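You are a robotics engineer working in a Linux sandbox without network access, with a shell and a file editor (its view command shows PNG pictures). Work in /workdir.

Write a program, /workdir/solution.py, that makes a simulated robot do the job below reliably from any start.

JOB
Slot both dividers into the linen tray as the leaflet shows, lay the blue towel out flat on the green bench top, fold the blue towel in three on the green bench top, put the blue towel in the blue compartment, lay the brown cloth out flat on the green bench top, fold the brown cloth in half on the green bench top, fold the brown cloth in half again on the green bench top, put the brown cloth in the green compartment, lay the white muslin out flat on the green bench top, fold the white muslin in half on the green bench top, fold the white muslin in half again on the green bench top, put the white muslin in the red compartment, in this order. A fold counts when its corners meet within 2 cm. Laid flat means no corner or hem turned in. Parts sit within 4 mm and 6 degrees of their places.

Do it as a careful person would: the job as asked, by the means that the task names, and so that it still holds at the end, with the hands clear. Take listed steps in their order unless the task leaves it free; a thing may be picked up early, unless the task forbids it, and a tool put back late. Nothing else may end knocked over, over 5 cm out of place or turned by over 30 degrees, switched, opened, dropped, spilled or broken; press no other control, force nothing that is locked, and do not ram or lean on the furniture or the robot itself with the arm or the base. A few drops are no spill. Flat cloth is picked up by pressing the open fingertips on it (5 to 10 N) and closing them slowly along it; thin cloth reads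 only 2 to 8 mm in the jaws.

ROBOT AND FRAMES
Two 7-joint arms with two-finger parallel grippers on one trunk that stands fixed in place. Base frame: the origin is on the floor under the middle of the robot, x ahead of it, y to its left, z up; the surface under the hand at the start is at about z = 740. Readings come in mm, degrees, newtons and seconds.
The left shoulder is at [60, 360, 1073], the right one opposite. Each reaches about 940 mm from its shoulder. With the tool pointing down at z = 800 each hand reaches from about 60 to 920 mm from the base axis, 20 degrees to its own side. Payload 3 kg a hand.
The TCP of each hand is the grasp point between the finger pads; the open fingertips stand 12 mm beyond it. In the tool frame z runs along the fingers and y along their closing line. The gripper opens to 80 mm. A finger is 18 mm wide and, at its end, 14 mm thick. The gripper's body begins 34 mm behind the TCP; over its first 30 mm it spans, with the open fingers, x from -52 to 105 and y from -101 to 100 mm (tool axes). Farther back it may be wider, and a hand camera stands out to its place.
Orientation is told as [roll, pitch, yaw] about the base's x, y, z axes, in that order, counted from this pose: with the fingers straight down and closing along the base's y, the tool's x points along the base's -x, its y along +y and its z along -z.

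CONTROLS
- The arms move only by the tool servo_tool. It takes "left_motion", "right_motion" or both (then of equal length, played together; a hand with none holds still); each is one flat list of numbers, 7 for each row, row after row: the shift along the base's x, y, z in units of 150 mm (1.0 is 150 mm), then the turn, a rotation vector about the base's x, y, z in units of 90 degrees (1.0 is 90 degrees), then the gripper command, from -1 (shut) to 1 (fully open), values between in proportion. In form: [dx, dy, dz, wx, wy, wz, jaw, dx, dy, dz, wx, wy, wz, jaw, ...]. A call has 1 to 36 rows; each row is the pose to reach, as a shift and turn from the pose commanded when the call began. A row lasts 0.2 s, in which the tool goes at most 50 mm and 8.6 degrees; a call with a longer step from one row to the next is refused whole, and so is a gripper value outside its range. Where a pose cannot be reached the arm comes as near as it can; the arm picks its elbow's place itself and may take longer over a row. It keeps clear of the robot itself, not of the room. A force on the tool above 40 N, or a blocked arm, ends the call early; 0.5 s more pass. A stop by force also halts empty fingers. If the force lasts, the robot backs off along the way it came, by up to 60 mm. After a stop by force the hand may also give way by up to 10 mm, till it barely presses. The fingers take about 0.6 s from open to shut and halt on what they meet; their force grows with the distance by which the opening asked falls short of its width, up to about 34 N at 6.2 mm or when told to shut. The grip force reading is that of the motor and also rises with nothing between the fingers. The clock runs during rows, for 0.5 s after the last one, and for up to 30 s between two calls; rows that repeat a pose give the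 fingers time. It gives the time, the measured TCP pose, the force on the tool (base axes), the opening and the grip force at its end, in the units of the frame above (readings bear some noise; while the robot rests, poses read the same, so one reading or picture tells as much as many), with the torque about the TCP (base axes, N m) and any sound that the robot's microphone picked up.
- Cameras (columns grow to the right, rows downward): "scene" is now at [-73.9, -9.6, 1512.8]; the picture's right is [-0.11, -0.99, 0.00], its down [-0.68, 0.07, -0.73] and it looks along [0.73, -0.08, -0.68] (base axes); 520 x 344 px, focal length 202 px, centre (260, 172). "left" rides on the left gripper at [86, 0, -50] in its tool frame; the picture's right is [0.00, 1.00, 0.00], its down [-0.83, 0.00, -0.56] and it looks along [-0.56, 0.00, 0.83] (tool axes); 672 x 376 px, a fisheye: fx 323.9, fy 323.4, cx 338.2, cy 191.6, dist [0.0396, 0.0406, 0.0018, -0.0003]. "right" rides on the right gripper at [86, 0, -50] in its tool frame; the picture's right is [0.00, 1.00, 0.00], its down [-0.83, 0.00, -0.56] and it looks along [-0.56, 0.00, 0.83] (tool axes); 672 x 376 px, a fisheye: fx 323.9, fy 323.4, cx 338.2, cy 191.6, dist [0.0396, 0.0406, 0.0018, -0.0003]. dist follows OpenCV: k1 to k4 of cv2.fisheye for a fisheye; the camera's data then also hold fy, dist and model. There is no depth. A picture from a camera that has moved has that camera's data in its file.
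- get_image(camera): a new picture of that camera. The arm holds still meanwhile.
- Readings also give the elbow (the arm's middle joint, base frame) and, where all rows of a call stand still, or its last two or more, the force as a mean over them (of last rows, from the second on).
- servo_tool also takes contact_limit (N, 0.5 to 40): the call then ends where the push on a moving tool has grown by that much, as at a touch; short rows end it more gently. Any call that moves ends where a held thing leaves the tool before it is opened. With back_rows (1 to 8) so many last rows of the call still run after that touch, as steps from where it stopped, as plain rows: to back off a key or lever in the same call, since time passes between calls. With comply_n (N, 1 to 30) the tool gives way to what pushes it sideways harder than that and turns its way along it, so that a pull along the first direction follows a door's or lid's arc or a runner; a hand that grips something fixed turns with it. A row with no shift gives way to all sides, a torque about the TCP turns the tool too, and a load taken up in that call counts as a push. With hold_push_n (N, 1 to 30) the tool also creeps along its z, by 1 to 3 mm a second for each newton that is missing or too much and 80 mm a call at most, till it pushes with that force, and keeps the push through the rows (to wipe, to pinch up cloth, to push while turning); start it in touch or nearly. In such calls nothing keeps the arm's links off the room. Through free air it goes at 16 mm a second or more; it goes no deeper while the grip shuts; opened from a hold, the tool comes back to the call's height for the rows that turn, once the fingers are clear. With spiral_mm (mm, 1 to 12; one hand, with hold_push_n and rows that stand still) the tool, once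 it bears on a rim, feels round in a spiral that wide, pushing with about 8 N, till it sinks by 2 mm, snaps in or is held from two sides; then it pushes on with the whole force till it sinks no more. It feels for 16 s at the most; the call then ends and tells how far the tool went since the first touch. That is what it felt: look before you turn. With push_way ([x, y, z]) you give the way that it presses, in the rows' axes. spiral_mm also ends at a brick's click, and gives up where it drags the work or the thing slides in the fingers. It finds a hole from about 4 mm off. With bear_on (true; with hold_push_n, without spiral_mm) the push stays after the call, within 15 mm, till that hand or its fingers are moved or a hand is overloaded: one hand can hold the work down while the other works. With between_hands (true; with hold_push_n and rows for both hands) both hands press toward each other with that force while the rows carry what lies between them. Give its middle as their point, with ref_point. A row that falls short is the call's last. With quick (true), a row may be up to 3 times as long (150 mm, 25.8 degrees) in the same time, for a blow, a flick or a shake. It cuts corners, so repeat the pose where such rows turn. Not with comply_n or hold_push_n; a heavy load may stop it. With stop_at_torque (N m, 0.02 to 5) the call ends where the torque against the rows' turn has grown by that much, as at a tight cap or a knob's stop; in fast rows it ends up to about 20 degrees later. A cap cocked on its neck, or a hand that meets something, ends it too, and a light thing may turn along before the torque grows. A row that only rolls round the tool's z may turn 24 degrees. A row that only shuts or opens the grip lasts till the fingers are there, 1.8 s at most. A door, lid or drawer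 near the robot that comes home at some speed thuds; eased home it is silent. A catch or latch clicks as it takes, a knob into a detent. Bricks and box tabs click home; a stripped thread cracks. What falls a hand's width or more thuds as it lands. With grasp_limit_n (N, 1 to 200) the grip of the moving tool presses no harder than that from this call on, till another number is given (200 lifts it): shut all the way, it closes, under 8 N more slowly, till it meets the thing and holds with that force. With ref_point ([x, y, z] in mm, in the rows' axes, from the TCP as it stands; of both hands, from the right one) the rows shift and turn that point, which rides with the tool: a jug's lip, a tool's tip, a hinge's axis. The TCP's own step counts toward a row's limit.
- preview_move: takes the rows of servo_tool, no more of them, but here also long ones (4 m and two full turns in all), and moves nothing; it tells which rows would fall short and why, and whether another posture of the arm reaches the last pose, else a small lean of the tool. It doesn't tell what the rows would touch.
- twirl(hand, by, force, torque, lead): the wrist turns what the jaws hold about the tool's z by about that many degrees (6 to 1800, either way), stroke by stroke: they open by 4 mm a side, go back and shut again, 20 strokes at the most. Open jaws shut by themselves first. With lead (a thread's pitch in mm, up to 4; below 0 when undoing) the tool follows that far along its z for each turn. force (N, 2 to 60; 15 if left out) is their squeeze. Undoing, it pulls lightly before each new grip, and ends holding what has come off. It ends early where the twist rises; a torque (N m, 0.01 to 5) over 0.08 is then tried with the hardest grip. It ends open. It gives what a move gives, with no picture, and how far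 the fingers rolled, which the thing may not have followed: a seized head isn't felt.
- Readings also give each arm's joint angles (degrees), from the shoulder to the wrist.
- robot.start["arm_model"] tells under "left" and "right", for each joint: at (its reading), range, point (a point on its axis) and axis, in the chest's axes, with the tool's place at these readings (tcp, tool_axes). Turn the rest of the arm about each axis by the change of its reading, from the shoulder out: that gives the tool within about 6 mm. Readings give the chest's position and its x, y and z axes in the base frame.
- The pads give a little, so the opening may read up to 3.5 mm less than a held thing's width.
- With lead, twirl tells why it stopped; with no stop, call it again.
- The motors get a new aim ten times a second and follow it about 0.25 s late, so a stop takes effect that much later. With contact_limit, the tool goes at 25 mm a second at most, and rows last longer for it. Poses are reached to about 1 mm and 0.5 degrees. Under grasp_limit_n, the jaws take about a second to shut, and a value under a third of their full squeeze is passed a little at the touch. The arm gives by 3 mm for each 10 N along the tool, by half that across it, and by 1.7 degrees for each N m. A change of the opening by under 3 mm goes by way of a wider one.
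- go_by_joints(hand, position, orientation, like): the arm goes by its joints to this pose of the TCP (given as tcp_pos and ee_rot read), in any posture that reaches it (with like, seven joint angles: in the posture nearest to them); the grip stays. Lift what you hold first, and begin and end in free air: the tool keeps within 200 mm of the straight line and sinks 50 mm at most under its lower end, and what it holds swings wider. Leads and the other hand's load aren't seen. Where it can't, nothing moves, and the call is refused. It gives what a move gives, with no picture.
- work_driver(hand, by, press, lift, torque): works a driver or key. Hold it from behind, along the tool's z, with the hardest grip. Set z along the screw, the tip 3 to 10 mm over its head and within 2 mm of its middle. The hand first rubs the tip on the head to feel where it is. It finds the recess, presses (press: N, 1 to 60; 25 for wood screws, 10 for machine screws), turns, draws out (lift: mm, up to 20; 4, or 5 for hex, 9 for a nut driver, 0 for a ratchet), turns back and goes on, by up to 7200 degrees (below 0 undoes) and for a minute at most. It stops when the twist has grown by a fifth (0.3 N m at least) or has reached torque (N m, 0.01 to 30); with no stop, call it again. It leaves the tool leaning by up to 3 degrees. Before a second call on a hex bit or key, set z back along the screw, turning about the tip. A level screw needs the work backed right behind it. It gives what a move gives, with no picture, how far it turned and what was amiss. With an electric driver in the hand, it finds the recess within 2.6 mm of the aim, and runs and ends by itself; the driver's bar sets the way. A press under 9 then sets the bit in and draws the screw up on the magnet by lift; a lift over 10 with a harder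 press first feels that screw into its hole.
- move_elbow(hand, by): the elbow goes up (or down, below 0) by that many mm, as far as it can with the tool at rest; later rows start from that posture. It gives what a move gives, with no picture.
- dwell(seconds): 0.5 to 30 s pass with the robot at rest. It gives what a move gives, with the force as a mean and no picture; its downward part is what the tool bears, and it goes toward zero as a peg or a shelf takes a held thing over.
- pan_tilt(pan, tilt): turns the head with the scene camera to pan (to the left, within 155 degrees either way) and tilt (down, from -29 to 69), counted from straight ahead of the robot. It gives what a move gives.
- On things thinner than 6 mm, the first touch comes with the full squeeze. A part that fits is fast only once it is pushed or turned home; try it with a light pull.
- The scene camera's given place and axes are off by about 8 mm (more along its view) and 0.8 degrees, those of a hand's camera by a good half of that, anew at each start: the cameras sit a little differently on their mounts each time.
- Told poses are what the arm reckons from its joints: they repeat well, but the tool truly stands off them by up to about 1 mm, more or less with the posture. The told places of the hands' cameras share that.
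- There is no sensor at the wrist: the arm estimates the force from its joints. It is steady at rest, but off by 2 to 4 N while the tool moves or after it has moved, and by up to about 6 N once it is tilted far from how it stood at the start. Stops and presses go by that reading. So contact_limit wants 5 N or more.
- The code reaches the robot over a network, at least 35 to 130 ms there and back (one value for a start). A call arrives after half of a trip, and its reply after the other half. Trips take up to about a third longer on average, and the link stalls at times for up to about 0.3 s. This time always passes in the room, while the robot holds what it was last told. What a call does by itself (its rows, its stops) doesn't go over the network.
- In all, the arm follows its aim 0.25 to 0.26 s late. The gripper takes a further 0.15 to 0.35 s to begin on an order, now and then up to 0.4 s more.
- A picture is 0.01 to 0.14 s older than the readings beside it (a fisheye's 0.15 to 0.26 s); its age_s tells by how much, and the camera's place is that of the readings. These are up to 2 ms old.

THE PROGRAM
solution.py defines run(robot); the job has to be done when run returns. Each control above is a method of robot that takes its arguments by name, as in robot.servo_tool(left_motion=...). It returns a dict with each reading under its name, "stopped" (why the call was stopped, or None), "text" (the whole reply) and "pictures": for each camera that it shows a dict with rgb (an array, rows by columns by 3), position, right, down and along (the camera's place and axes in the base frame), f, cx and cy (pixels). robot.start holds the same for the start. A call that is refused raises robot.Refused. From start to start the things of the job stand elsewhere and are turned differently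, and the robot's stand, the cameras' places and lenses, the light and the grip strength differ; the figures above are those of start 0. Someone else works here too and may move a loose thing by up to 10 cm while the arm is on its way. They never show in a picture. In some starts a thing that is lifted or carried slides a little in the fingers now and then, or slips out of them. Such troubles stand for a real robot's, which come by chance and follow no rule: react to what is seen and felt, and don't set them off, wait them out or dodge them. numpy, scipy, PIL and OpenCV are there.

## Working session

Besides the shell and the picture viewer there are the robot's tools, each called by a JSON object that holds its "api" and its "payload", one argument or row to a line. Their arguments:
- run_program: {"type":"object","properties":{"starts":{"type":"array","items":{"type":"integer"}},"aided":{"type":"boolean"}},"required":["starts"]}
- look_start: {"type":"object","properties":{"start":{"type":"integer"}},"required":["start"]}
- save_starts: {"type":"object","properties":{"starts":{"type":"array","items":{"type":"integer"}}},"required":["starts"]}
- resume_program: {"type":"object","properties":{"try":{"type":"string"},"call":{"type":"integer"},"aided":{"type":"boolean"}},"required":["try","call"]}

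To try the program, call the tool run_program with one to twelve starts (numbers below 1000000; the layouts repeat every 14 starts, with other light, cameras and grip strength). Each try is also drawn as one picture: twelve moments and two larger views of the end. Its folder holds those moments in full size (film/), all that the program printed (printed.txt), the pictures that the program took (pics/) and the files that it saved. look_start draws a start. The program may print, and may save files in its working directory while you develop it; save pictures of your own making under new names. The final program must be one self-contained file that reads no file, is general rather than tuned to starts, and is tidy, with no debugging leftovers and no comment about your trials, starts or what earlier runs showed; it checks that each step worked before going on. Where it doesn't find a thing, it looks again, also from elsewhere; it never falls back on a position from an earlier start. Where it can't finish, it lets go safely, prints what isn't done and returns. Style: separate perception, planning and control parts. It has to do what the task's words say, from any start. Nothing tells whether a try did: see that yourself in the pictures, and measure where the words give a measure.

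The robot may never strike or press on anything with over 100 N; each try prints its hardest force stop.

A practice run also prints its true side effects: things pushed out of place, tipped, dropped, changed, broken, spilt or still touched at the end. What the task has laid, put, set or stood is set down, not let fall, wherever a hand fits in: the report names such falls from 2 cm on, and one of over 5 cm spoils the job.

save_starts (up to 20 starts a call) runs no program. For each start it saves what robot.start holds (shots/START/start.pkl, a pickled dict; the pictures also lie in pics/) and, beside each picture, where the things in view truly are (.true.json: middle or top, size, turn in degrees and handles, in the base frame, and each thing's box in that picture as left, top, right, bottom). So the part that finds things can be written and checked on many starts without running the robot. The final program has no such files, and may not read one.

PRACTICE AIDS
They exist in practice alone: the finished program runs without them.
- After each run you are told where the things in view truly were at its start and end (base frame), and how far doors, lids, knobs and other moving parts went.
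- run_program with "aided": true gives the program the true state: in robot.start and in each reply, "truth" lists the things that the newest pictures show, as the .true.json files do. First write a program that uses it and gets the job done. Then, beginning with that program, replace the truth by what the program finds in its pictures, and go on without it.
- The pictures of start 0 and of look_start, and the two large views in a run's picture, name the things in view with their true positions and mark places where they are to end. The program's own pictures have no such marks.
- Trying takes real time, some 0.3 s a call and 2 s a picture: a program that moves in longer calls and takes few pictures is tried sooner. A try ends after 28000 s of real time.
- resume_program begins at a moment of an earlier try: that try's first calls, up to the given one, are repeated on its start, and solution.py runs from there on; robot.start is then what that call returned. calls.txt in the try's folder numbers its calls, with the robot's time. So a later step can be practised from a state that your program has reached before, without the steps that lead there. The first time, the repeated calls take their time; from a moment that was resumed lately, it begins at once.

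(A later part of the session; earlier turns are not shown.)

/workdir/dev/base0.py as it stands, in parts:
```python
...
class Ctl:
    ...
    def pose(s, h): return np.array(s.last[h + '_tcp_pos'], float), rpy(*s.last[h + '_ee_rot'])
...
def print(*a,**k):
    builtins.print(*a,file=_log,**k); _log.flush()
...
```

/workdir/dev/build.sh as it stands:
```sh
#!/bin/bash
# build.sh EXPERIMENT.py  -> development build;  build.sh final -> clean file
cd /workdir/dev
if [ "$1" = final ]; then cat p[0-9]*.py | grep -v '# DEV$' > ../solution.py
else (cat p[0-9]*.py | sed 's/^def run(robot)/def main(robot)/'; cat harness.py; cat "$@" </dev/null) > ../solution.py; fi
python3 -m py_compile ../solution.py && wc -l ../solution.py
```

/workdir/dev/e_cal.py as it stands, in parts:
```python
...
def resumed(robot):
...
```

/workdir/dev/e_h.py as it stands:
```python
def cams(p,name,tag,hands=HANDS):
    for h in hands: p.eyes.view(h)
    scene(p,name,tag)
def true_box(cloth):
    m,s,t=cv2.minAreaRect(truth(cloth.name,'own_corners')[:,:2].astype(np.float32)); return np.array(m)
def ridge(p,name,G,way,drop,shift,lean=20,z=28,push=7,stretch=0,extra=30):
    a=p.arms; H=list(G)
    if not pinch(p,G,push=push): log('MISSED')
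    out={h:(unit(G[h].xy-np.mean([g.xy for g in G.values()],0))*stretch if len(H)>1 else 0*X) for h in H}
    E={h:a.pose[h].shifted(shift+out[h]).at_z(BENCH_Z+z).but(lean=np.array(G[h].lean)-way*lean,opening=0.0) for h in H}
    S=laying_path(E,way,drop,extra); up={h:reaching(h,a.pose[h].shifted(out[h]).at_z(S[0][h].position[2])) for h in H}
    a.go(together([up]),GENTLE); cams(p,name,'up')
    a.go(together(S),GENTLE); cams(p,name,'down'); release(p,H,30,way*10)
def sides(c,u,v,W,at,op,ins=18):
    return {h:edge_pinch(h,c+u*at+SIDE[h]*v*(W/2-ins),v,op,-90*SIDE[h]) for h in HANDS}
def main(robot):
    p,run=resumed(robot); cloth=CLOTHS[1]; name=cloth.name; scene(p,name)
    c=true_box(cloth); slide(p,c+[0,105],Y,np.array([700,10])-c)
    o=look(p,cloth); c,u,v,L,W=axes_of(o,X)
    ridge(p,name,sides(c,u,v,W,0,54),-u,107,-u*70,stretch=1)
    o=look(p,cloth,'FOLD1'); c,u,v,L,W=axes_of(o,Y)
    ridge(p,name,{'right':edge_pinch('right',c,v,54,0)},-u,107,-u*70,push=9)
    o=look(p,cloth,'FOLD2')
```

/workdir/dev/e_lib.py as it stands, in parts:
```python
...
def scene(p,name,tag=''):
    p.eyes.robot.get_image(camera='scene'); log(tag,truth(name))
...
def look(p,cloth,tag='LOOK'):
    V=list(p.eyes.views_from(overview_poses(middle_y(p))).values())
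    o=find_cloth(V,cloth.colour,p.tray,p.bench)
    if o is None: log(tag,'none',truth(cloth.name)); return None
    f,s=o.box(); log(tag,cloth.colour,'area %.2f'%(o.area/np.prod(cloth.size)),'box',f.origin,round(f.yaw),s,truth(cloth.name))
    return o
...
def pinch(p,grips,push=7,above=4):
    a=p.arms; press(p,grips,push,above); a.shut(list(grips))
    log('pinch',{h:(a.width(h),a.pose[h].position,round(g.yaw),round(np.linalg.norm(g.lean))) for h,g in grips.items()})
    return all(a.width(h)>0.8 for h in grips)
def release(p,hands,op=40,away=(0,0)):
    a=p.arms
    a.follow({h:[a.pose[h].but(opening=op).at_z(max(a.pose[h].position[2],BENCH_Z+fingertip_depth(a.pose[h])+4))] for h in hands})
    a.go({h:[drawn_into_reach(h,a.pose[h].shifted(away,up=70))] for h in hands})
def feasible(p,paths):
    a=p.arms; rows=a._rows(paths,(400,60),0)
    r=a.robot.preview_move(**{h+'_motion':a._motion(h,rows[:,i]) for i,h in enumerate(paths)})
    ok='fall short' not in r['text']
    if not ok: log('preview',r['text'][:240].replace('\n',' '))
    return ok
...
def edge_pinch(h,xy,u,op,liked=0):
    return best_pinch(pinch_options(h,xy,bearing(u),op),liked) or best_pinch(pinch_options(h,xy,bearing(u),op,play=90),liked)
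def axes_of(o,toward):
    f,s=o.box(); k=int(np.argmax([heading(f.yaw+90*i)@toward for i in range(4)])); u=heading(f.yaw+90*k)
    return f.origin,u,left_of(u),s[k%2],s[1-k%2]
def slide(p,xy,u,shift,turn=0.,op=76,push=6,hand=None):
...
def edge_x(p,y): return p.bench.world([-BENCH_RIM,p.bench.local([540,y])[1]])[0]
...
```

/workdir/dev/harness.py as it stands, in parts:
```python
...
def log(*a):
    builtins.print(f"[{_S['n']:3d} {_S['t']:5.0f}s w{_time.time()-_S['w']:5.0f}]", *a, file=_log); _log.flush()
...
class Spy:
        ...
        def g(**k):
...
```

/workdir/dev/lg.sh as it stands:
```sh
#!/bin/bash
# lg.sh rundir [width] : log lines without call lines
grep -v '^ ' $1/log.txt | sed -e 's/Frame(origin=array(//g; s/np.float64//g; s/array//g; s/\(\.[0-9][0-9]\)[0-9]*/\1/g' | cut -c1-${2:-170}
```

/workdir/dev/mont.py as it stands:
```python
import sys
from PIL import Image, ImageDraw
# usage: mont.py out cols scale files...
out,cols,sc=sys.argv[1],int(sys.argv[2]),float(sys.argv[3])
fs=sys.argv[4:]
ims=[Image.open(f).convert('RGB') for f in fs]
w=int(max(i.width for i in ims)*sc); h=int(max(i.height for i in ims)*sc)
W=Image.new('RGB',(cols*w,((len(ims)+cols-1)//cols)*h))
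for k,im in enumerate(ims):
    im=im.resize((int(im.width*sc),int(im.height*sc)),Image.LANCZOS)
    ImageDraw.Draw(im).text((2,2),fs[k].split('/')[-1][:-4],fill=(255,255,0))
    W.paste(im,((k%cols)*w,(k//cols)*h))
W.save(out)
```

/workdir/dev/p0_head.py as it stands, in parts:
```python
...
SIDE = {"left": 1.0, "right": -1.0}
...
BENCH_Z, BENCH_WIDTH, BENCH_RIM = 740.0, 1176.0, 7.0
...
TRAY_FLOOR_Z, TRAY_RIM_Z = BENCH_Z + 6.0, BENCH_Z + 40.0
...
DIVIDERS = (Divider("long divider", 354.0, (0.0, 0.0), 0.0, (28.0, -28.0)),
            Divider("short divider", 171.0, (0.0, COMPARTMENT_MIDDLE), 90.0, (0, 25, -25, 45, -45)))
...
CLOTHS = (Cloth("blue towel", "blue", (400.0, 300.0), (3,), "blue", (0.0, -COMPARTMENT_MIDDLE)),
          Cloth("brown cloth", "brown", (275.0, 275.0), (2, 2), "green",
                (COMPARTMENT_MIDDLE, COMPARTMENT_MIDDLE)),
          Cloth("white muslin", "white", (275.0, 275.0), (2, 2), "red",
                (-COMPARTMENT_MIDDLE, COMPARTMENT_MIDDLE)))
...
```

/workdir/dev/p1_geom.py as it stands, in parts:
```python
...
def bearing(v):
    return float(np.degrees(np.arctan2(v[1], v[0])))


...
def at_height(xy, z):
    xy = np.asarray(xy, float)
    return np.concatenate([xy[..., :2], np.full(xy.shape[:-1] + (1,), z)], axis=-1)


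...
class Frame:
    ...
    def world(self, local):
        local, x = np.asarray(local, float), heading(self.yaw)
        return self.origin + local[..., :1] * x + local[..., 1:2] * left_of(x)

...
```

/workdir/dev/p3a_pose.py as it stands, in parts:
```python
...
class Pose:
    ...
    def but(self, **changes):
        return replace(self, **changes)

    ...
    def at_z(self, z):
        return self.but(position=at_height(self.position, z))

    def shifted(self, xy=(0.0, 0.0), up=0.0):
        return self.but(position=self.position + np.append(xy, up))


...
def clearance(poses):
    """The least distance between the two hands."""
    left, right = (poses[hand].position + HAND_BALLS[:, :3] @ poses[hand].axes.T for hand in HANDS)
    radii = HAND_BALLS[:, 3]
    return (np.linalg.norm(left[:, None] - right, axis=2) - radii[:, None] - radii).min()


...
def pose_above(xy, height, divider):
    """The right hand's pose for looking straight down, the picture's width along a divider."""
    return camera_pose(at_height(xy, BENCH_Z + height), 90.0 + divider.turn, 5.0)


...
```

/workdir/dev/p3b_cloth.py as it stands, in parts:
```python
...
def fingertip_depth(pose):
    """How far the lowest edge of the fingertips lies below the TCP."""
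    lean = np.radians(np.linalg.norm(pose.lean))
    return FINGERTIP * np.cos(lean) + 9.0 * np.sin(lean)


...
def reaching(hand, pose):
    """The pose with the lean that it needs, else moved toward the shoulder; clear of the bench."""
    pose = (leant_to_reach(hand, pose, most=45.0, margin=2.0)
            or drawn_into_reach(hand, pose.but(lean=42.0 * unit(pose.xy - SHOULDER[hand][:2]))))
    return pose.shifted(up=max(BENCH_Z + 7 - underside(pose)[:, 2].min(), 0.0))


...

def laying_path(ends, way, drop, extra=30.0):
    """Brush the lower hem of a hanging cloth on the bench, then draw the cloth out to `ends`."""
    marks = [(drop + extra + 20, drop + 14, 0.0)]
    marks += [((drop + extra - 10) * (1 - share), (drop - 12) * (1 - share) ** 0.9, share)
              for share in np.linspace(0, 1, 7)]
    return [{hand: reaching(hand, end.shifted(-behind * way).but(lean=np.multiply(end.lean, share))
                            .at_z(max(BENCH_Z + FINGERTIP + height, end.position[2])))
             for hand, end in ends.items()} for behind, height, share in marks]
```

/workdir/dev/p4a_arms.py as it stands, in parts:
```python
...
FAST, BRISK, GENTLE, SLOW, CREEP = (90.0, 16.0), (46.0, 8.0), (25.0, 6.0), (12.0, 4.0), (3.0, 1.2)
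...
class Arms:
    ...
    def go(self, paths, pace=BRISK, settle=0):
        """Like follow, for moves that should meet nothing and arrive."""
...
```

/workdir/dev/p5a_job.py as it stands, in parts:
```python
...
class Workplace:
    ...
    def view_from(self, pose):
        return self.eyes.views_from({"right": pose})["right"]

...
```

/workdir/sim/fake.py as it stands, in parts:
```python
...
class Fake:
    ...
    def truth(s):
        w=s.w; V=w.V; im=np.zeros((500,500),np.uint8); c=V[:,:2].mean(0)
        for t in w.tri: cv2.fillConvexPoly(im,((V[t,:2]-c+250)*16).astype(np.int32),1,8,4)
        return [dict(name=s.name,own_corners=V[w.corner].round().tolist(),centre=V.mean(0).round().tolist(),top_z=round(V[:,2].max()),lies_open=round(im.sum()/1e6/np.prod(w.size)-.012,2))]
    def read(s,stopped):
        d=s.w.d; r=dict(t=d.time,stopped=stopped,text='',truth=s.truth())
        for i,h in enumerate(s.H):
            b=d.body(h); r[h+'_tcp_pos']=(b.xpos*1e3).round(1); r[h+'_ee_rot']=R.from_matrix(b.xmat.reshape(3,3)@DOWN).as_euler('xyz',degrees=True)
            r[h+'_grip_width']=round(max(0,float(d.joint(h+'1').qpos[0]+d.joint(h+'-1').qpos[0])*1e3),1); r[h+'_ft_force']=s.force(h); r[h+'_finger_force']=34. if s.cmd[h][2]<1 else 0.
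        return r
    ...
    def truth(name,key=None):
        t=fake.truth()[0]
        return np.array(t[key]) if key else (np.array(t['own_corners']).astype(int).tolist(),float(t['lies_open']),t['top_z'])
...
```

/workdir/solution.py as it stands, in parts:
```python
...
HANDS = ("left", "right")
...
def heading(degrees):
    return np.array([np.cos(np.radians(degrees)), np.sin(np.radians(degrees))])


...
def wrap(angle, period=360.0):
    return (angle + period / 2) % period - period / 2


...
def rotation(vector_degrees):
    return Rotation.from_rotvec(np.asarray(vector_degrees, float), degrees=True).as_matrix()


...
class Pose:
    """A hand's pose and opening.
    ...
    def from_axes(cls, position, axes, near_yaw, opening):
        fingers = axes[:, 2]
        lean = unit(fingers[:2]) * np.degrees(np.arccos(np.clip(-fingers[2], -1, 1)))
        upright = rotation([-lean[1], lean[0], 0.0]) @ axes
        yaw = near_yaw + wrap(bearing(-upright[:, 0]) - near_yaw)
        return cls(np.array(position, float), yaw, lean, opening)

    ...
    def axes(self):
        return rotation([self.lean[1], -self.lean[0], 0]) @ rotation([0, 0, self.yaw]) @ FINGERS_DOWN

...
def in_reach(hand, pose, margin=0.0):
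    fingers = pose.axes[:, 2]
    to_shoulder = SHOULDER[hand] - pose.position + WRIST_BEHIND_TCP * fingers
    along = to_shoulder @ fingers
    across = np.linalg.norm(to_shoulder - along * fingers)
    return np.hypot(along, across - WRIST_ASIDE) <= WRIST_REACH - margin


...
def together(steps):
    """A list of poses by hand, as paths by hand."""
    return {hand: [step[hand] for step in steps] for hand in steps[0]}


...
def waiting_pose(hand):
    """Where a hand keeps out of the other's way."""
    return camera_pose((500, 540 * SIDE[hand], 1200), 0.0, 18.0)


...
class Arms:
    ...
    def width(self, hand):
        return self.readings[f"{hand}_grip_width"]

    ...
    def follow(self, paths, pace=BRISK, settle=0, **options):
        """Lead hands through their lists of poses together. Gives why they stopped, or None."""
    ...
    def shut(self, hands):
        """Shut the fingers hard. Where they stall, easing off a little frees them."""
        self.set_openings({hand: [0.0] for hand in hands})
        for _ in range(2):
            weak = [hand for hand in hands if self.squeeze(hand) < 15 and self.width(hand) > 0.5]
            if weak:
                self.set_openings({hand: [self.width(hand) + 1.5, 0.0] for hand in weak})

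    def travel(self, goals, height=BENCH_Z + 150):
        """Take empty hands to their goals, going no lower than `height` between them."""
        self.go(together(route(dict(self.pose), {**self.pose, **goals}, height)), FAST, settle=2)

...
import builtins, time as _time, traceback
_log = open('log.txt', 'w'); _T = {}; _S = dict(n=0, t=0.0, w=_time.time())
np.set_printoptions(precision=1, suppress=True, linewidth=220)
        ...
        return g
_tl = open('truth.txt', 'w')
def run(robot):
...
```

View /workdir/v/m.png

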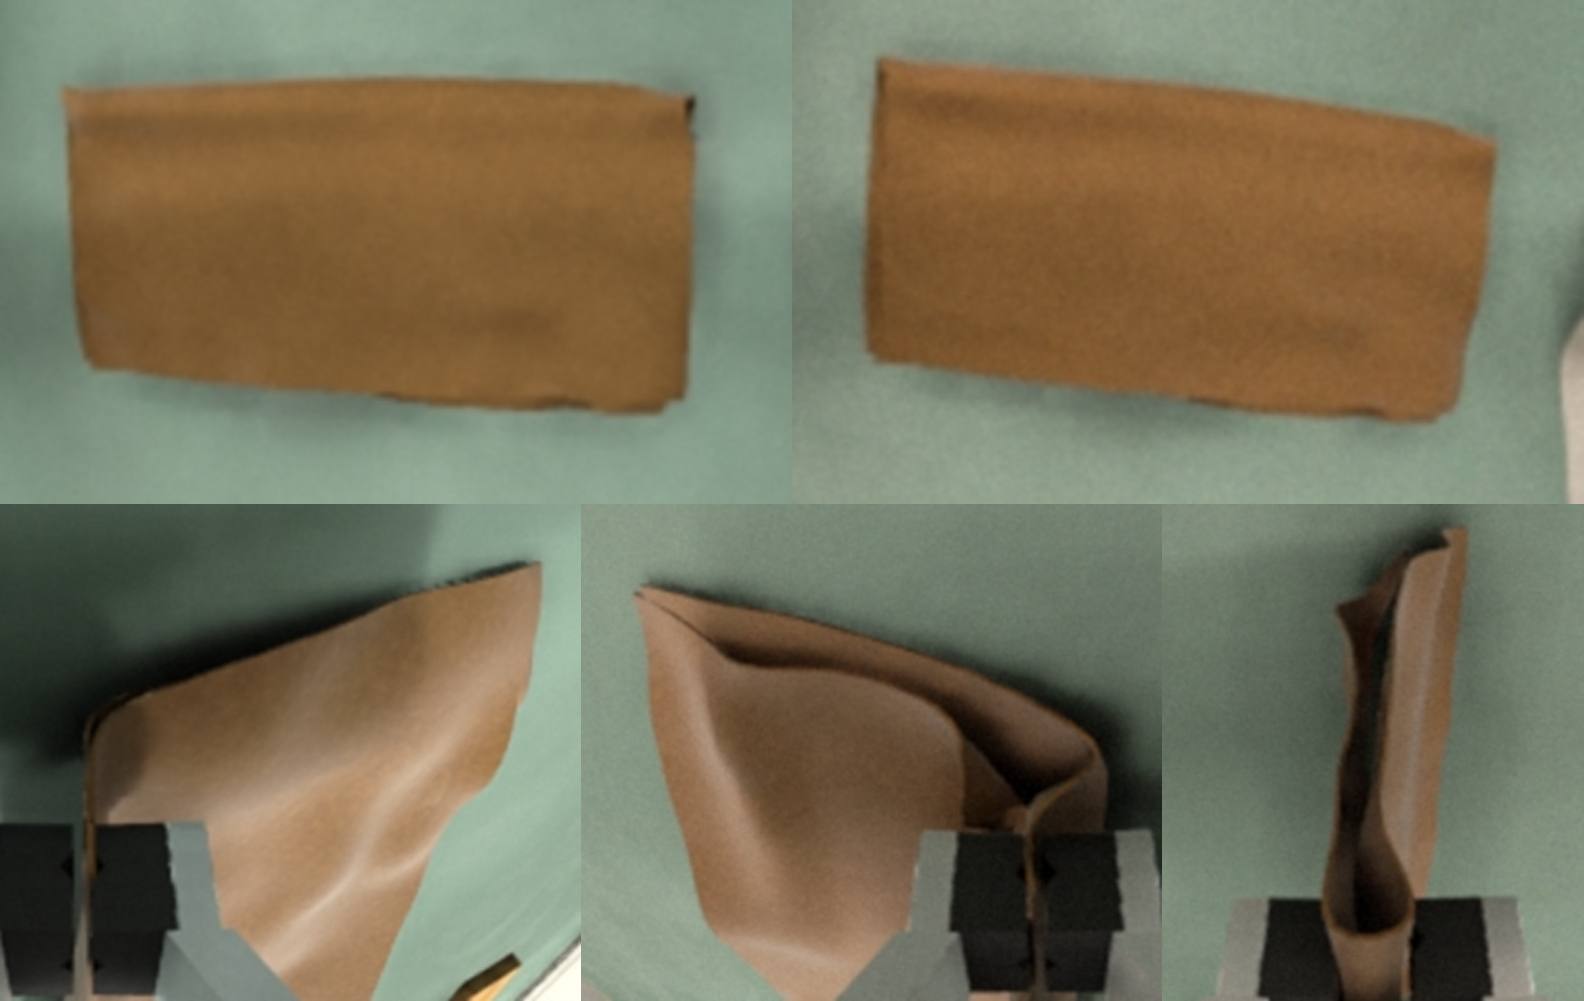

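```bash
cd /workdir/dev; python3 - <<'E'
s=open('e_h.py').read()
s=s[:s.index('def main')]
s=s.replace("lean=np.array(G[h].lean)-way*lean,opening=0.0","lean=np.array(G[h].lean)-way*lean,opening=0.0")
s+='''
def close_sides(c,u,v,W,at,op,ins=12,lean=20):
    G=sides(c,u,v,W,at,op,ins+4.4); G={h:g.but(lean=-SIDE[h]*v*lean) for h,g in G.items()}
    return {h:g.at_z(BENCH_Z+fingertip_depth(g)) for h,g in G.items()}
def stow_centre(p,cloth,o,axis,op=76):
    a=p.arms; name=cloth.name; c,u,v,L,W=axes_of(o,axis); G=edge_pinch('right',c+u*13,v,op,60)
    pinch(p,{'right':G},push=9,above=12); q=a.pose['right']
    a.go({'right':[q.shifted(up=110)]},GENTLE); cams(p,name,'lifted',['right'])
    t=p.tray.world(cloth.place)+q.xy-c; e=reaching('right',q.but(position=at_height(t,TRAY_FLOOR_Z+20),lean=(0,0)))
    a.go({'right':[reaching('right',e.at_z(870))]},(40,8)); a.go({'right':[e]},SLOW); cams(p,name,'in',['right']); release(p,['right'],60)
    p.view_from(pose_above(p.tray.world((0,cloth.place[1]*0.6)),300,DIVIDERS[0])); log('STOWED',truth(cloth.name),p.tray.world(cloth.place))
def main(robot):
    p,run=resumed(robot); cloth=CLOTHS[1]; name=cloth.name; scene(p,name)
    c=true_box(cloth); slide(p,c+[0,105],Y,np.array([700,10])-c)
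    o=look(p,cloth); c,u,v,L,W=axes_of(o,X)
    ridge(p,name,sides(c-2*u,u,v,W,0,68,ins=20),-u,107,-u*70,stretch=1)
    o=look(p,cloth,'FOLD1'); c,u,v,L,W=axes_of(o,Y)
    slide(p,c,u,np.array([700,0])-c,-bearing(u),hand='right')
    o=look(p,cloth,'FOLD1'); c,u,v,L,W=axes_of(o,X); G=close_sides(c,u,v,W,0,68,ins=16); log('clear',clearance(G))
    ridge(p,name,G,-u,107,-u*70,push=9,lean=12)
    o=look(p,cloth,'FOLD2'); stow_centre(p,cloth,o,X)
'''
open('e_h.py','w').write(s)
E
./build.sh e_lib.py e_cal.py e_h.py
```

```text
1427 ../solution.py
```

{"api": "resume_program", "payload": {
  "try": "015_start6",
  "call": 67,
  "aided": true
}}

```text
start 6: the program ran to its end; ended at 175 s after 45 calls; force stops 0; side effects: press cloth is still touched; picture: runs/017_start6/film.png
truly, at the start (base frame, mm): long divider middle [764.0, -382.0, 761.0], turned -92.0 degrees; short divider middle [856.0, -245.0, 761.0], turned 2.0 degrees; blue towel middle [674.0, -221.0, 760.0], its own corners [[748.0, -128.0, 741.0], [649.0, -179.0, 741.0], [621.0, -246.0, 788.0], [773.0, -281.0, 741.0]], 25% lying open; green bench top top [913.0, -245.0, 740.0], turned -90.0 degrees; blue compartment top [756.0, -716.0, 746.0], turned -90.0 degrees; brown cloth middle [731.0, 2.0, 755.0], its own corners [[795.0, 43.0, 741.0], [662.0, 82.0, 762.0], [634.0, 1.0, 741.0], [830.0, -86.0, 741.0]], 36% lying open; green compartment top [847.0, -533.0, 746.0], turned -90.0 degrees; white muslin middle [729.0, 286.0, 755.0], its own corners [[780.0, 300.0, 741.0], [715.0, 338.0, 741.0], [590.0, 276.0, 741.0], [794.0, 214.0, 741.0]], 31% lying open; red compartment top [664.0, -533.0, 746.0], turned -90.0 degrees
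truly, at the end (base frame, mm): long divider middle [764.0, -382.0, 761.0], turned -92.0 degrees; short divider middle [880.0, -244.0, 745.0], turned -179.0 degrees; green bench top top [913.0, -245.0, 740.0], turned -90.0 degrees; brown cloth middle [759.0, 4.0, 816.0], its own corners [[773.0, -60.0, 752.0], [774.0, -42.0, 743.0], [762.0, -66.0, 767.0], [762.0, -65.0, 776.0]], 9% lying open; white muslin middle [729.0, 286.0, 755.0], its own corners [[780.0, 300.0, 741.0], [715.0, 338.0, 741.0], [590.0, 276.0, 741.0], [794.0, 214.0, 741.0]], 31% lying open; gift box left lid wing middle [634.0, -104.0, 581.0], turned to 0.0 degrees (shut 90.0, open 0.0); gift box left back ear middle [624.0, -205.0, 581.0], turned to 0.0 degrees (shut 90.0, open 0.0); gift box left side middle [623.0, -307.0, 581.0], turned to 0.0 degrees (shut 90.0, open 0.0)
truly, parts that move: gift box left lid wing turns from 90 (shut) to 0 (open) degrees: 0 at the start, 0 to 0 on the way, 0 at the end; gift box left back ear turns from 90 (shut) to 0 (open) degrees: 0 at the start, 0 to 0 on the way, 0 at the end; gift box left side turns from 90 (shut) to 0 (open) degrees: 0 at the start, 0 to 0 on the way, 0 at the end; gift box left front ear turns from 90 (shut) to 0 (open) degrees: -0 at the start, -0 to -0 on the way, -0 at the end
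st recent call last):
  File "solution.py", line 1266, in run
    try: main(Spy(robot))
         ~~~~^^^^^^^^^^^^
  File "solution.py", line 1426, in main
    ridge(p,name,G,-u,107,-u*70,push=9,lean=12)
    ~~~~~^^^^^^^^^^^^^^^^^^^^^^^^^^^^^^^^^^^^^^
  File "solution.py", line 1404, in ridge
    a.go(together(S),GENTLE); cams(p,name,'down'); release(p,H,30,way*10)
    ~~~~^^^^^^^^^^^^^^^^^^^^
  File "solution.py", line 1037, in go
    raise Setback(stopped)
<run_path>.Setback: stopped in row 5 (left hand): the arm was blocked (hand on the other arm); the commanded pose is now the measured one
```

```bash
cd /workdir; dev/lg.sh runs/017_start6 220 | grep -v '^Trace\|^$'; grep '^   \.' runs/017_start6/log.txt | tail -6 | cut -c1-230; python3 dev/mont.py v/m.png 4 0.6 $(ls runs/017_start6/pics/*.png | tail -13 | grep -v scene)
```

```text
[  0     0s w    1] RESUMED 015_start6 106.2
[  1     0s w    2]  ([[864, 29, 741], [598, 21, 741], [592, -238, 741], [855, -238, 741]], 0.95, 751.0)
[  9   118s w   39] LOOK brown area 0.96 box [703.2   2.2] 89 [278.5 269. ] ([[837, 137, 741], [571, 131, 741], [565, -130, 741], [827, -131, 741]], 0.94, 752.0)
[ 14   131s w   91] pinch {'left': (2.1, ([704.9, 120.3, 753.8]), -91, 0), 'right': (2.1, ([ 699.3, -116.5,  753.7]), 89, 0)}
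[ 18   132s w  106] up ([[698, 147, 762], [702, 131, 749], [693, -134, 750], [694, -123, 752]], 0.09, 883.0)
[ 22   137s w  136] down ([[732, 146, 741], [739, 132, 741], [734, -133, 741], [737, -123, 742]], 0.44, 783.0)
[ 27   143s w  157] FOLD1 brown area 0.50 box [672.   4.] -90 [281.3 137.3] ([[731, 144, 741], [738, 130, 742], [734, -133, 741], [737, -123, 742]], 0.49, 753.0)
[ 35   157s w  209] FOLD1 brown area 0.50 box [698.7   2.7] 5 [284.4 137.9] ([[841, -46, 741], [829, -53, 741], [568, -73, 741], [577, -73, 742]], 0.5, 752.0)
[ 35   157s w  209] clear 41.00
[ 40   170s w  265] pinch {'left': (2.4, ([695.4,  50.5, 756.1]), -85, 20), 'right': (3.0, ([703.3, -44.5, 756.4]), 95, 20)}
[ 44   172s w  286] up ([[728, -61, 748], [723, -53, 741], [697, -79, 760], [697, -76, 772]], 0.1, 880.0)
[ 45   175s w  307] Traceback (most recent call last):
<run_path>.Setback: stopped in row 5 (left hand): the arm was blocked (hand on the other arm); the commanded pose is now the measured one
[ 45   175s w  307] END
   .  37  161.7 3  l[694.5  51.7 758.6][  0. -20. -85.] F[-1. -2. -2.] w67.5 g0 r[702.7 -45.2 759. ][  0. -20.  95.] F[1. 3. 1.] w67.8 g0 
   .  38  162.9 3 {'hold_push_n': 9, 'push_way': [0, 0, -1]} l[695.   51.8 755.8][  0. -20. -85.] F[ 0. -1. 10.] w67.8 g0 r[703.2 -45.  755.9][  0. -20.  95.] F[-2.  3. 10.] w67.8 g0 
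   .  39  168.5 1  l[695.3  50.9 755.8][  0. -20. -85.] F[-0. -2. 10.] w2.7 g10 r[703.1 -44.7 755.9][ -0. -20.  95.] F[1. 4. 7.] w3.3 g14 
   .  40  170.4 2  l[695.4  50.5 756.1][  0. -20. -85.] F[ 0. -0.  2.] w2.4 g32 r[703.3 -44.5 756.4][ -0. -20.  95.] F[2. 3. 1.] w3.0 g32 
   .  41  172.0 5  l[694.2  51.5 865.7][  0. -20. -85.] F[-1. -1.  0.] w2.4 g32 r[702.2 -44.6 867.1][  0. -20.  95.] F[2. 6. 0.] w3.0 g32 
   .  45  175.3 17  l[759.3  54.8 871. ][ -1.  -6. -85.] F[-0. -1. -0.] w2.4 g32 r[766.7 -38.  869.2][ 1. -6. 95.] F[-0.  4. -2.] w3.0 g32 STOP stopped in row 5 (left hand): the arm was blocked (hand on the other arm); the command
```

View /workdir/v/m.png

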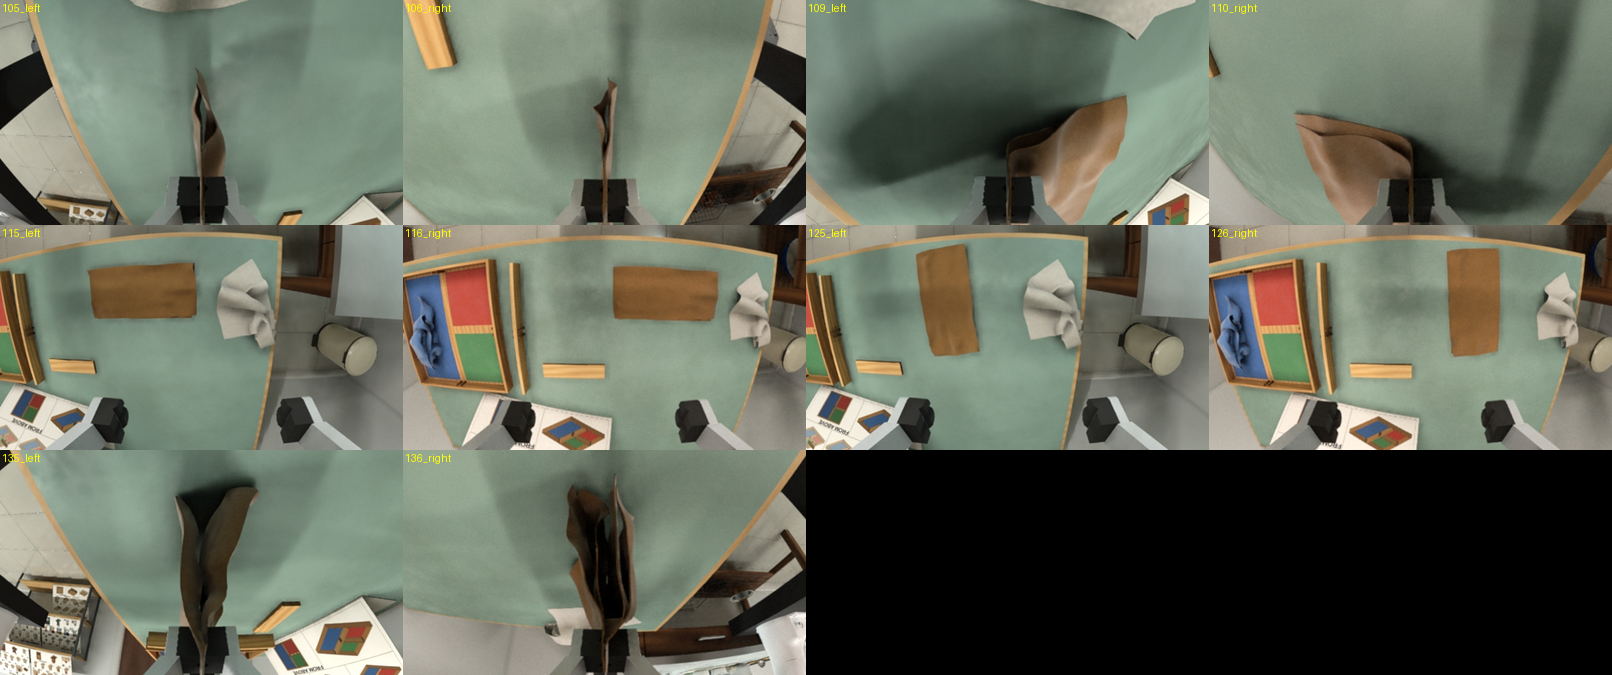

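```bash
cd /workdir/dev; python3 - <<'E'
s=open('p3b_cloth.py').read()
s=s.replace("def laying_path(ends, way, drop, extra=30.0):","def laying_path(ends, way, drop, extra=30.0, recline=0.0):")
s=s.replace(".but(lean=np.multiply(end.lean, share))",".but(lean=end.lean - share * recline * way)")
open('p3b_cloth.py','w').write(s)
s=open('e_h.py').read()
s=s.replace("lean=np.array(G[h].lean)-way*lean,opening=0.0","lean=np.array(G[h].lean),opening=0.0").replace("laying_path(E,way,drop,extra)","laying_path(E,way,drop,extra,lean)")
s=s.replace("close_sides(c,u,v,W,0,68,ins=16)","close_sides(c,u,v,W,0,72,ins=14)")
s=s.replace("sides(c-2*u,u,v,W,0,68,ins=20),-u,107,-u*70,stretch=1","sides(c-2*u,u,v,W,0,68,ins=18),-u,107,-u*70,stretch=0")
open('e_h.py','w').write(s)
E
./build.sh e_lib.py e_cal.py e_h.py
```

```text
1427 ../solution.py
```

{"api": "resume_program", "payload": {
  "try": "015_start6",
  "call": 67,
  "aided": true
}}

```text
start 6: the program ran to its end; ended at 204 s after 68 calls; force stops 0; side effects: none; picture: runs/018_start6/film.png
truly, at the start (base frame, mm): long divider middle [764.0, -382.0, 761.0], turned -92.0 degrees; short divider middle [856.0, -245.0, 761.0], turned 2.0 degrees; blue towel middle [674.0, -221.0, 760.0], its own corners [[748.0, -128.0, 741.0], [649.0, -179.0, 741.0], [621.0, -246.0, 788.0], [773.0, -281.0, 741.0]], 25% lying open; green bench top top [913.0, -245.0, 740.0], turned -90.0 degrees; blue compartment top [756.0, -716.0, 746.0], turned -90.0 degrees; brown cloth middle [731.0, 2.0, 755.0], its own corners [[795.0, 43.0, 741.0], [662.0, 82.0, 762.0], [634.0, 1.0, 741.0], [830.0, -86.0, 741.0]], 36% lying open; green compartment top [847.0, -533.0, 746.0], turned -90.0 degrees; white muslin middle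 [729.0, 286.0, 755.0], its own corners [[780.0, 300.0, 741.0], [715.0, 338.0, 741.0], [590.0, 276.0, 741.0], [794.0, 214.0, 741.0]], 31% lying open; red compartment top [664.0, -533.0, 746.0], turned -90.0 degrees
truly, at the end (base frame, mm): long divider middle [764.0, -382.0, 761.0], turned -92.0 degrees; short divider middle [880.0, -244.0, 745.0], turned -179.0 degrees; blue towel middle [782.0, -725.0, 775.0], its own corners [[814.0, -765.0, 747.0], [737.0, -737.0, 747.0], [640.0, -728.0, 762.0], [834.0, -786.0, 754.0]], 15% lying open; green bench top top [913.0, -245.0, 740.0], turned -90.0 degrees; blue compartment top [756.0, -716.0, 746.0], turned -90.0 degrees; brown cloth middle [842.0, -535.0, 757.0], its own corners [[894.0, -592.0, 753.0], [890.0, -581.0, 752.0], [875.0, -549.0, 756.0], [882.0, -591.0, 758.0]], 16% lying open; green compartment top [847.0, -533.0, 746.0], turned -90.0 degrees; white muslin middle [729.0, 286.0, 755.0], its own corners [[780.0, 300.0, 741.0], [715.0, 338.0, 741.0], [590.0, 276.0, 741.0], [794.0, 214.0, 741.0]], 31% lying open; red compartment top [664.0, -533.0, 746.0], turned -90.0 degrees; linen tray middle [756.0, -625.0, 760.0], turned -90.0 degrees; tray leaflet middle [1101.0, -362.0, 873.0], turned -102.0 degrees; gift box left front ear middle [623.0, -409.0, 581.0], turned to -0.0 degrees (shut 90.0, open 0.0); side plate middle [440.0, 845.0, 830.0], turned 0.0 degrees; gift box left side middle [623.0, -307.0, 581.0], turned to 0.0 degrees (shut 90.0, open 0.0)
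truly, parts that move: gift box left lid wing turns from 90 (shut) to 0 (open) degrees: 0 at the start, 0 to 0 on the way, 0 at the end; gift box left back ear turns from 90 (shut) to 0 (open) degrees: 0 at the start, 0 to 0 on the way, 0 at the end; gift box left side turns from 90 (shut) to 0 (open) degrees: 0 at the start, 0 to 0 on the way, 0 at the end; gift box left front ear turns from 90 (shut) to 0 (open) degrees: -0 at the start, -0 to -0 on the way, -0 at the end
```

```bash
cd /workdir; dev/lg.sh runs/018_start6 220 | grep -v '^Trace\|^$';  python3 dev/mont.py v/m.png 4 0.62 $(ls runs/018_start6/pics/*.png | grep -v scene | tail -11)
```

```text
[  0     0s w    1] RESUMED 015_start6 106.2
[  1     0s w    1]  ([[864, 29, 741], [598, 21, 741], [592, -238, 741], [855, -238, 741]], 0.95, 751.0)
[  9   118s w   28] LOOK brown area 0.96 box [702.3   2.9] 89 [278.9 269.8] ([[838, 137, 741], [572, 131, 741], [566, -130, 741], [827, -131, 741]], 0.95, 752.0)
[ 14   131s w   63] pinch {'left': (2.1, ([702.3, 123.5, 753.6]), -91, 0), 'right': (2.1, ([ 698.8, -118.1,  753.2]), 89, 0)}
[ 18   133s w   77] up ([[694, 148, 767], [700, 131, 749], [693, -133, 751], [693, -122, 753]], 0.1, 885.0)
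[ 22   137s w  105] down ([[728, 147, 741], [740, 130, 741], [734, -134, 741], [734, -123, 742]], 0.45, 783.0)
[ 27   142s w  122] FOLD1 brown area 0.50 box [671.8   4. ] 89 [282.6 139.7] ([[727, 145, 741], [739, 129, 742], [734, -134, 741], [734, -124, 742]], 0.51, 752.0)
[ 35   157s w  157] FOLD1 brown area 0.49 box [692.6   0.5] 9 [284.6 137.4] ([[840, -33, 741], [828, -45, 742], [572, -89, 741], [582, -87, 742]], 0.51, 752.0)
[ 35   157s w  157] clear 44.52
[ 40   170s w  194] pinch {'left': (2.7, ([684.6,  49.3, 756. ]), -81, 20), 'right': (9.9, ([701.5, -49. , 756.1]), 99, 20)}
[ 44   172s w  210] up ([[711, -61, 746], [708, -56, 744], [671, -38, 741], [691, -60, 759]], 0.09, 881.0)
[ 48   177s w  239] down ([[746, -53, 741], [748, -44, 741], [707, -26, 741], [713, -65, 741]], 0.23, 784.0)
[ 53   182s w  257] FOLD2 brown area 0.25 box [669.4   4.1] -79 [146.8 145.3] ([[746, -54, 741], [749, -44, 741], [707, -26, 741], [713, -65, 741]], 0.26, 774.0)
[ 57   191s w  283] pinch {'right': (3.9, ([682.7,   7.1, 758.1]), 101, 0)}
[ 60   193s w  295] lifted ([[731, -44, 850], [723, -37, 844], [694, -16, 835], [705, -59, 852]], 0.11, 881.0)
[ 64   199s w  335] in ([[909, -588, 761], [904, -578, 756], [884, -549, 753], [895, -592, 760]], 0.15, 785.0)
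[ 68   204s w  354] STOWED ([[894, -592, 753], [890, -581, 752], [875, -549, 756], [882, -591, 758]], 0.16, 785.0) [ 847.6 -532.8]
[ 68   204s w  354] END
```

View /workdir/v/m.png

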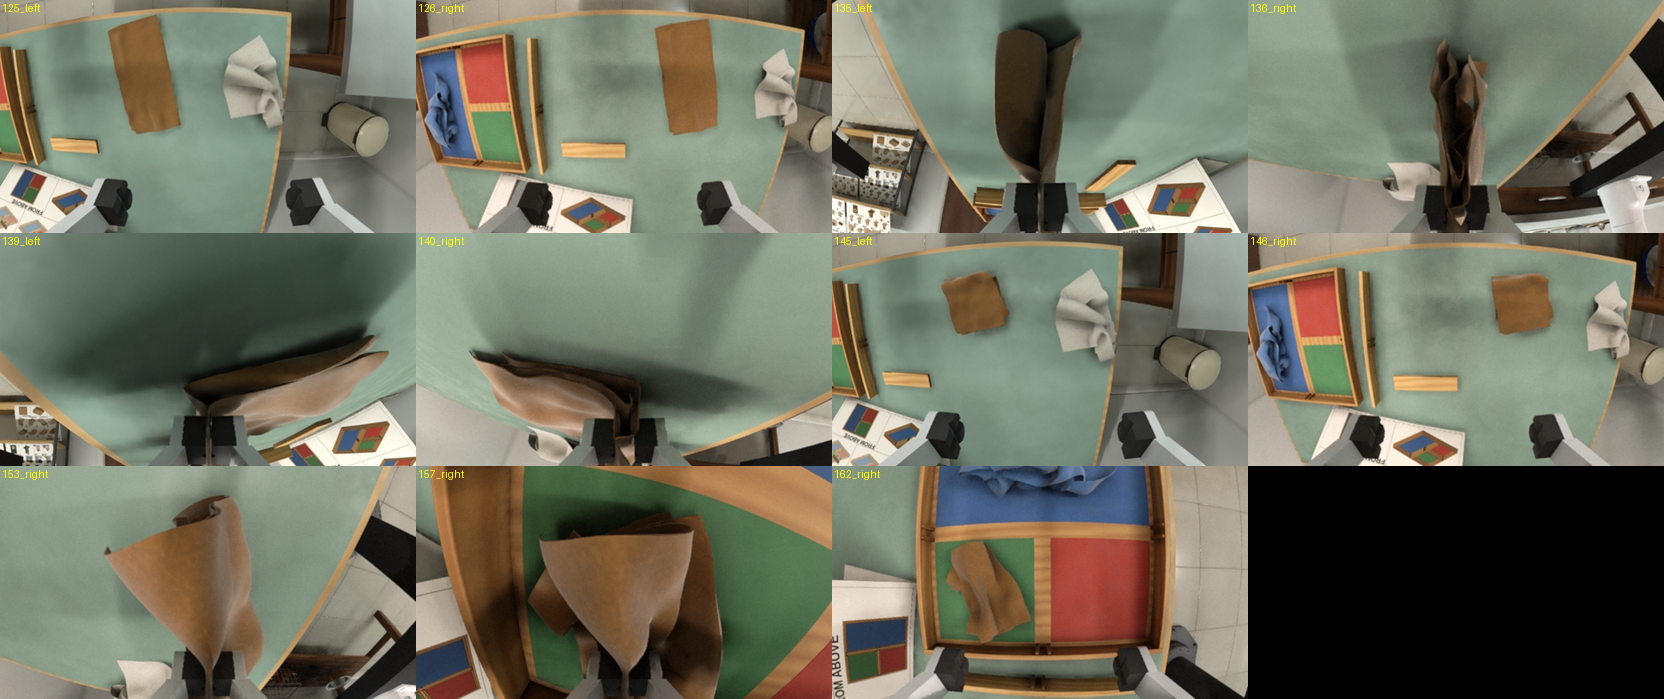

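```bash
cd /workdir/dev; python3 - <<'E'
s=open('e_h.py').read()
s=s[:s.index('def main')]
s+='''
def pitched(h,pos,pitch,inward,op,yaw0=0.):
    """fingers pointing `pitch` ahead of straight down, closing in that plane, toed in"""
    ax=rotation([0,0,yaw0])@rotation([0,-pitch,0])@Pose(np.zeros(3),-90.*SIDE[h],-SIDE[h]*Y*inward).axes
    return Pose.from_axes(pos,ax,-90.*SIDE[h],op)
def overhang(p,cloth,o,y,out=26,tag='FOLD0'):
    c,u,v,L,W=axes_of(o,X); m=c-u*L/2; goal=np.array([edge_x(p,y)-out,y]); k=out+16
    slide(p,m+u*k,u,goal+(k-2)*X-(m+u*k),wrap(p.bench.yaw-bearing(u)),hand='right')
    o=look(p,cloth,tag); c,u,v,_,W=axes_of(o,X); return c,u,v,L,W,c[0]+_/2
def clamp(p,name,ys,inward=0.,z=741.5):
    a=p.arms; back=15.5+inward*0.13
    P=lambda h,dx,dz,pitch=90:pitched(h,np.array([edge_x(p,ys[h])-back+dx,ys[h],z+dz]),pitch,inward,60.,p.bench.yaw)
    goals={h:waiting_pose(h) for h in HANDS}; goals.update({h:P(h,-40,150,70).shifted(Y*SIDE[h]*inward*2) for h in ys})
    a.travel(goals); Q={h:[P(h,-42,20),P(h,-38,0),P(h,-14,0)] for h in ys}; feasible(p,Q); a.go(Q)
    st=a.follow({h:[P(h,1.5,0)] for h in ys},SLOW,contact_limit=10)
    a.shut(list(ys)); log('clamp',st and st[:50],{h:(a.width(h),a.pose[h].position-P(h,0,0).position) for h in ys},truth(name))
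    return {h:a.pose[h].position for h in ys}
def turn_over(p,name,S,end_x,inward=0.,recline=12,z=28):
    a=p.arms; P=[]
    def at(h,x,zz,pitch):
        for k in np.arange(pitch,95,2.):
            q=pitched(h,np.array([x,S[h][1],zz]),k,inward,0.,p.bench.yaw)
            if in_reach(h,q,2): break
        return q
    P=[{h:at(h,S[h][0]+2,765,90) for h in S}]
    for f in np.linspace(0,1,13)[2:]:
        P.append({h:at(h,S[h][0]+(end_x-S[h][0])*(1-np.cos(np.pi*f))/2,742+(z-2)*f+0.38*(end_x-S[h][0])*max(np.sin(np.pi*f),0)**0.8,np.interp(f,[0,0.12,0.55,0.85,1],[90,84,15,-recline,-recline])) for h in S})
    feasible(p,together(P[::2])); a.go(together(P),(25,8)); cams(p,name,'down',list(S))
    a.follow({h:[a.pose[h].but(opening=26.)] for h in S})
    a.follow({h:[reaching(h,a.pose[h].shifted(X*8,up=14)),reaching(h,a.pose[h].shifted(X*10,up=70))] for h in S},GENTLE)
def stow_over(p,cloth,S,length,recline=35):
    a=p.arms; name=cloth.name; t=p.tray.world(cloth.place); u=heading(p.tray.yaw); x,y,_=S['right']; h='right'
    Q=lambda xy,z,k:pitched(h,at_height(xy,z),k,0,0.,p.tray.yaw)
    a.go({h:[Q([x,y],765,90),Q([x+25,y],740+length*0.7,75),Q([x+length*0.5,y],800+length,60)]},(25,8)); cams(p,name,'lifted',[h])
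    end=t-u*(length/2-14); D=length-20
    P=[Q(end+u*D*f,z,k) for f,z,k in ((0.95,800+length,55),(0.95,746+length-8,55),(0.75,746+length-32,52),(0.4,746+length*0.5,45),(0,795,recline))]
    feasible(p,{h:P}); a.go({h:P[:1]},(40,8)); a.go({h:P[1:]},GENTLE); cams(p,name,'in',[h])
    a.follow({h:[a.pose[h].but(opening=24.)]}); a.follow({h:[a.pose[h].shifted(-u*8,up=16),a.pose[h].shifted(-u*14,up=90)]},GENTLE)
    p.view_from(pose_above(p.tray.world((0,cloth.place[1]*0.6)),300,DIVIDERS[0])); log('STOWED',truth(cloth.name),p.tray.world(cloth.place))
def main(robot):
    p,run=resumed(robot); cloth=CLOTHS[1]; name=cloth.name; scene(p,name)
    c=true_box(cloth); slide(p,c+[0,105],Y,np.array([700,-20])-c)
    o=look(p,cloth); c,u,v,L,W,far=overhang(p,cloth,o,-20)
    turn_over(p,name,clamp(p,name,{h:c[1]+SIDE[h]*(W/2-24) for h in HANDS}),far-24)
    o=look(p,cloth,'FOLD1'); c,u,v,L,W=axes_of(o,Y)
    slide(p,c,u,np.array([700,0])-c,-bearing(u)*1.06,hand='right')
    o=look(p,cloth,'FOLD1'); c,u,v,L,W,far=overhang(p,cloth,o,0,tag='FOLD1')
    turn_over(p,name,clamp(p,name,{h:c[1]+SIDE[h]*(W/2-16) for h in HANDS},20,742.5),far-26,20,recline=8)
    o=look(p,cloth,'FOLD2'); c,u,v,L,W,far=overhang(p,cloth,o,-60,tag='FOLD2')
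    stow_over(p,cloth,clamp(p,name,{'right':c[1]},0,744),L)
'''
open('e_h.py','w').write(s)
E
./build.sh e_lib.py e_cal.py e_h.py; cd ..; python3 - <<'E'
import numpy as np
src=open('/workdir/solution.py').read().replace("open('log.txt', 'w')","open('/dev/null','w')").replace("open('truth.txt', 'w')","open('/dev/null','w')")
import types,sys; m=types.ModuleType('s'); sys.modules['s']=m; exec(src,m.__dict__)
for k in (90,45,0,-8):
    G={h:m.pitched(h,np.array([600,51*m.SIDE[h],770.]),k,20,0) for h in m.HANDS}; print(k,[(round(g.yaw),np.round(g.lean),np.round(g.axes[:,2],2),np.round(g.axes[:,1],2)) for g in G.values()],m.clearance(G))
E
```

```text
1467 ../solution.py
90 [(-110, array([ 85., -31.]), array([ 0.9, -0.3, -0. ]), array([0., 0., 1.])), (110, array([85., 31.]), array([ 0.9,  0.3, -0. ]), array([-0.,  0., -1.]))] 45.88282006559362
45 [(-98, array([ 43., -22.]), array([ 0.7, -0.3, -0.7]), array([ 0.7, -0. ,  0.7])), (98, array([43., 22.]), array([ 0.7,  0.3, -0.7]), array([-0.7, -0. , -0.7]))] 45.88282006559362
0 [(-90, array([  0., -20.]), array([ 0. , -0.3, -0.9]), array([ 1.,  0., -0.])), (90, array([ 0., 20.]), array([ 0. ,  0.3, -0.9]), array([-1.,  0.,  0.]))] 45.88282006559365
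-8 [(-89, array([ -8., -20.]), array([-0.1, -0.3, -0.9]), array([ 1. ,  0. , -0.1])), (89, array([-8., 20.]), array([-0.1,  0.3, -0.9]), array([-1. ,  0. ,  0.1]))] 45.88282006559368
```

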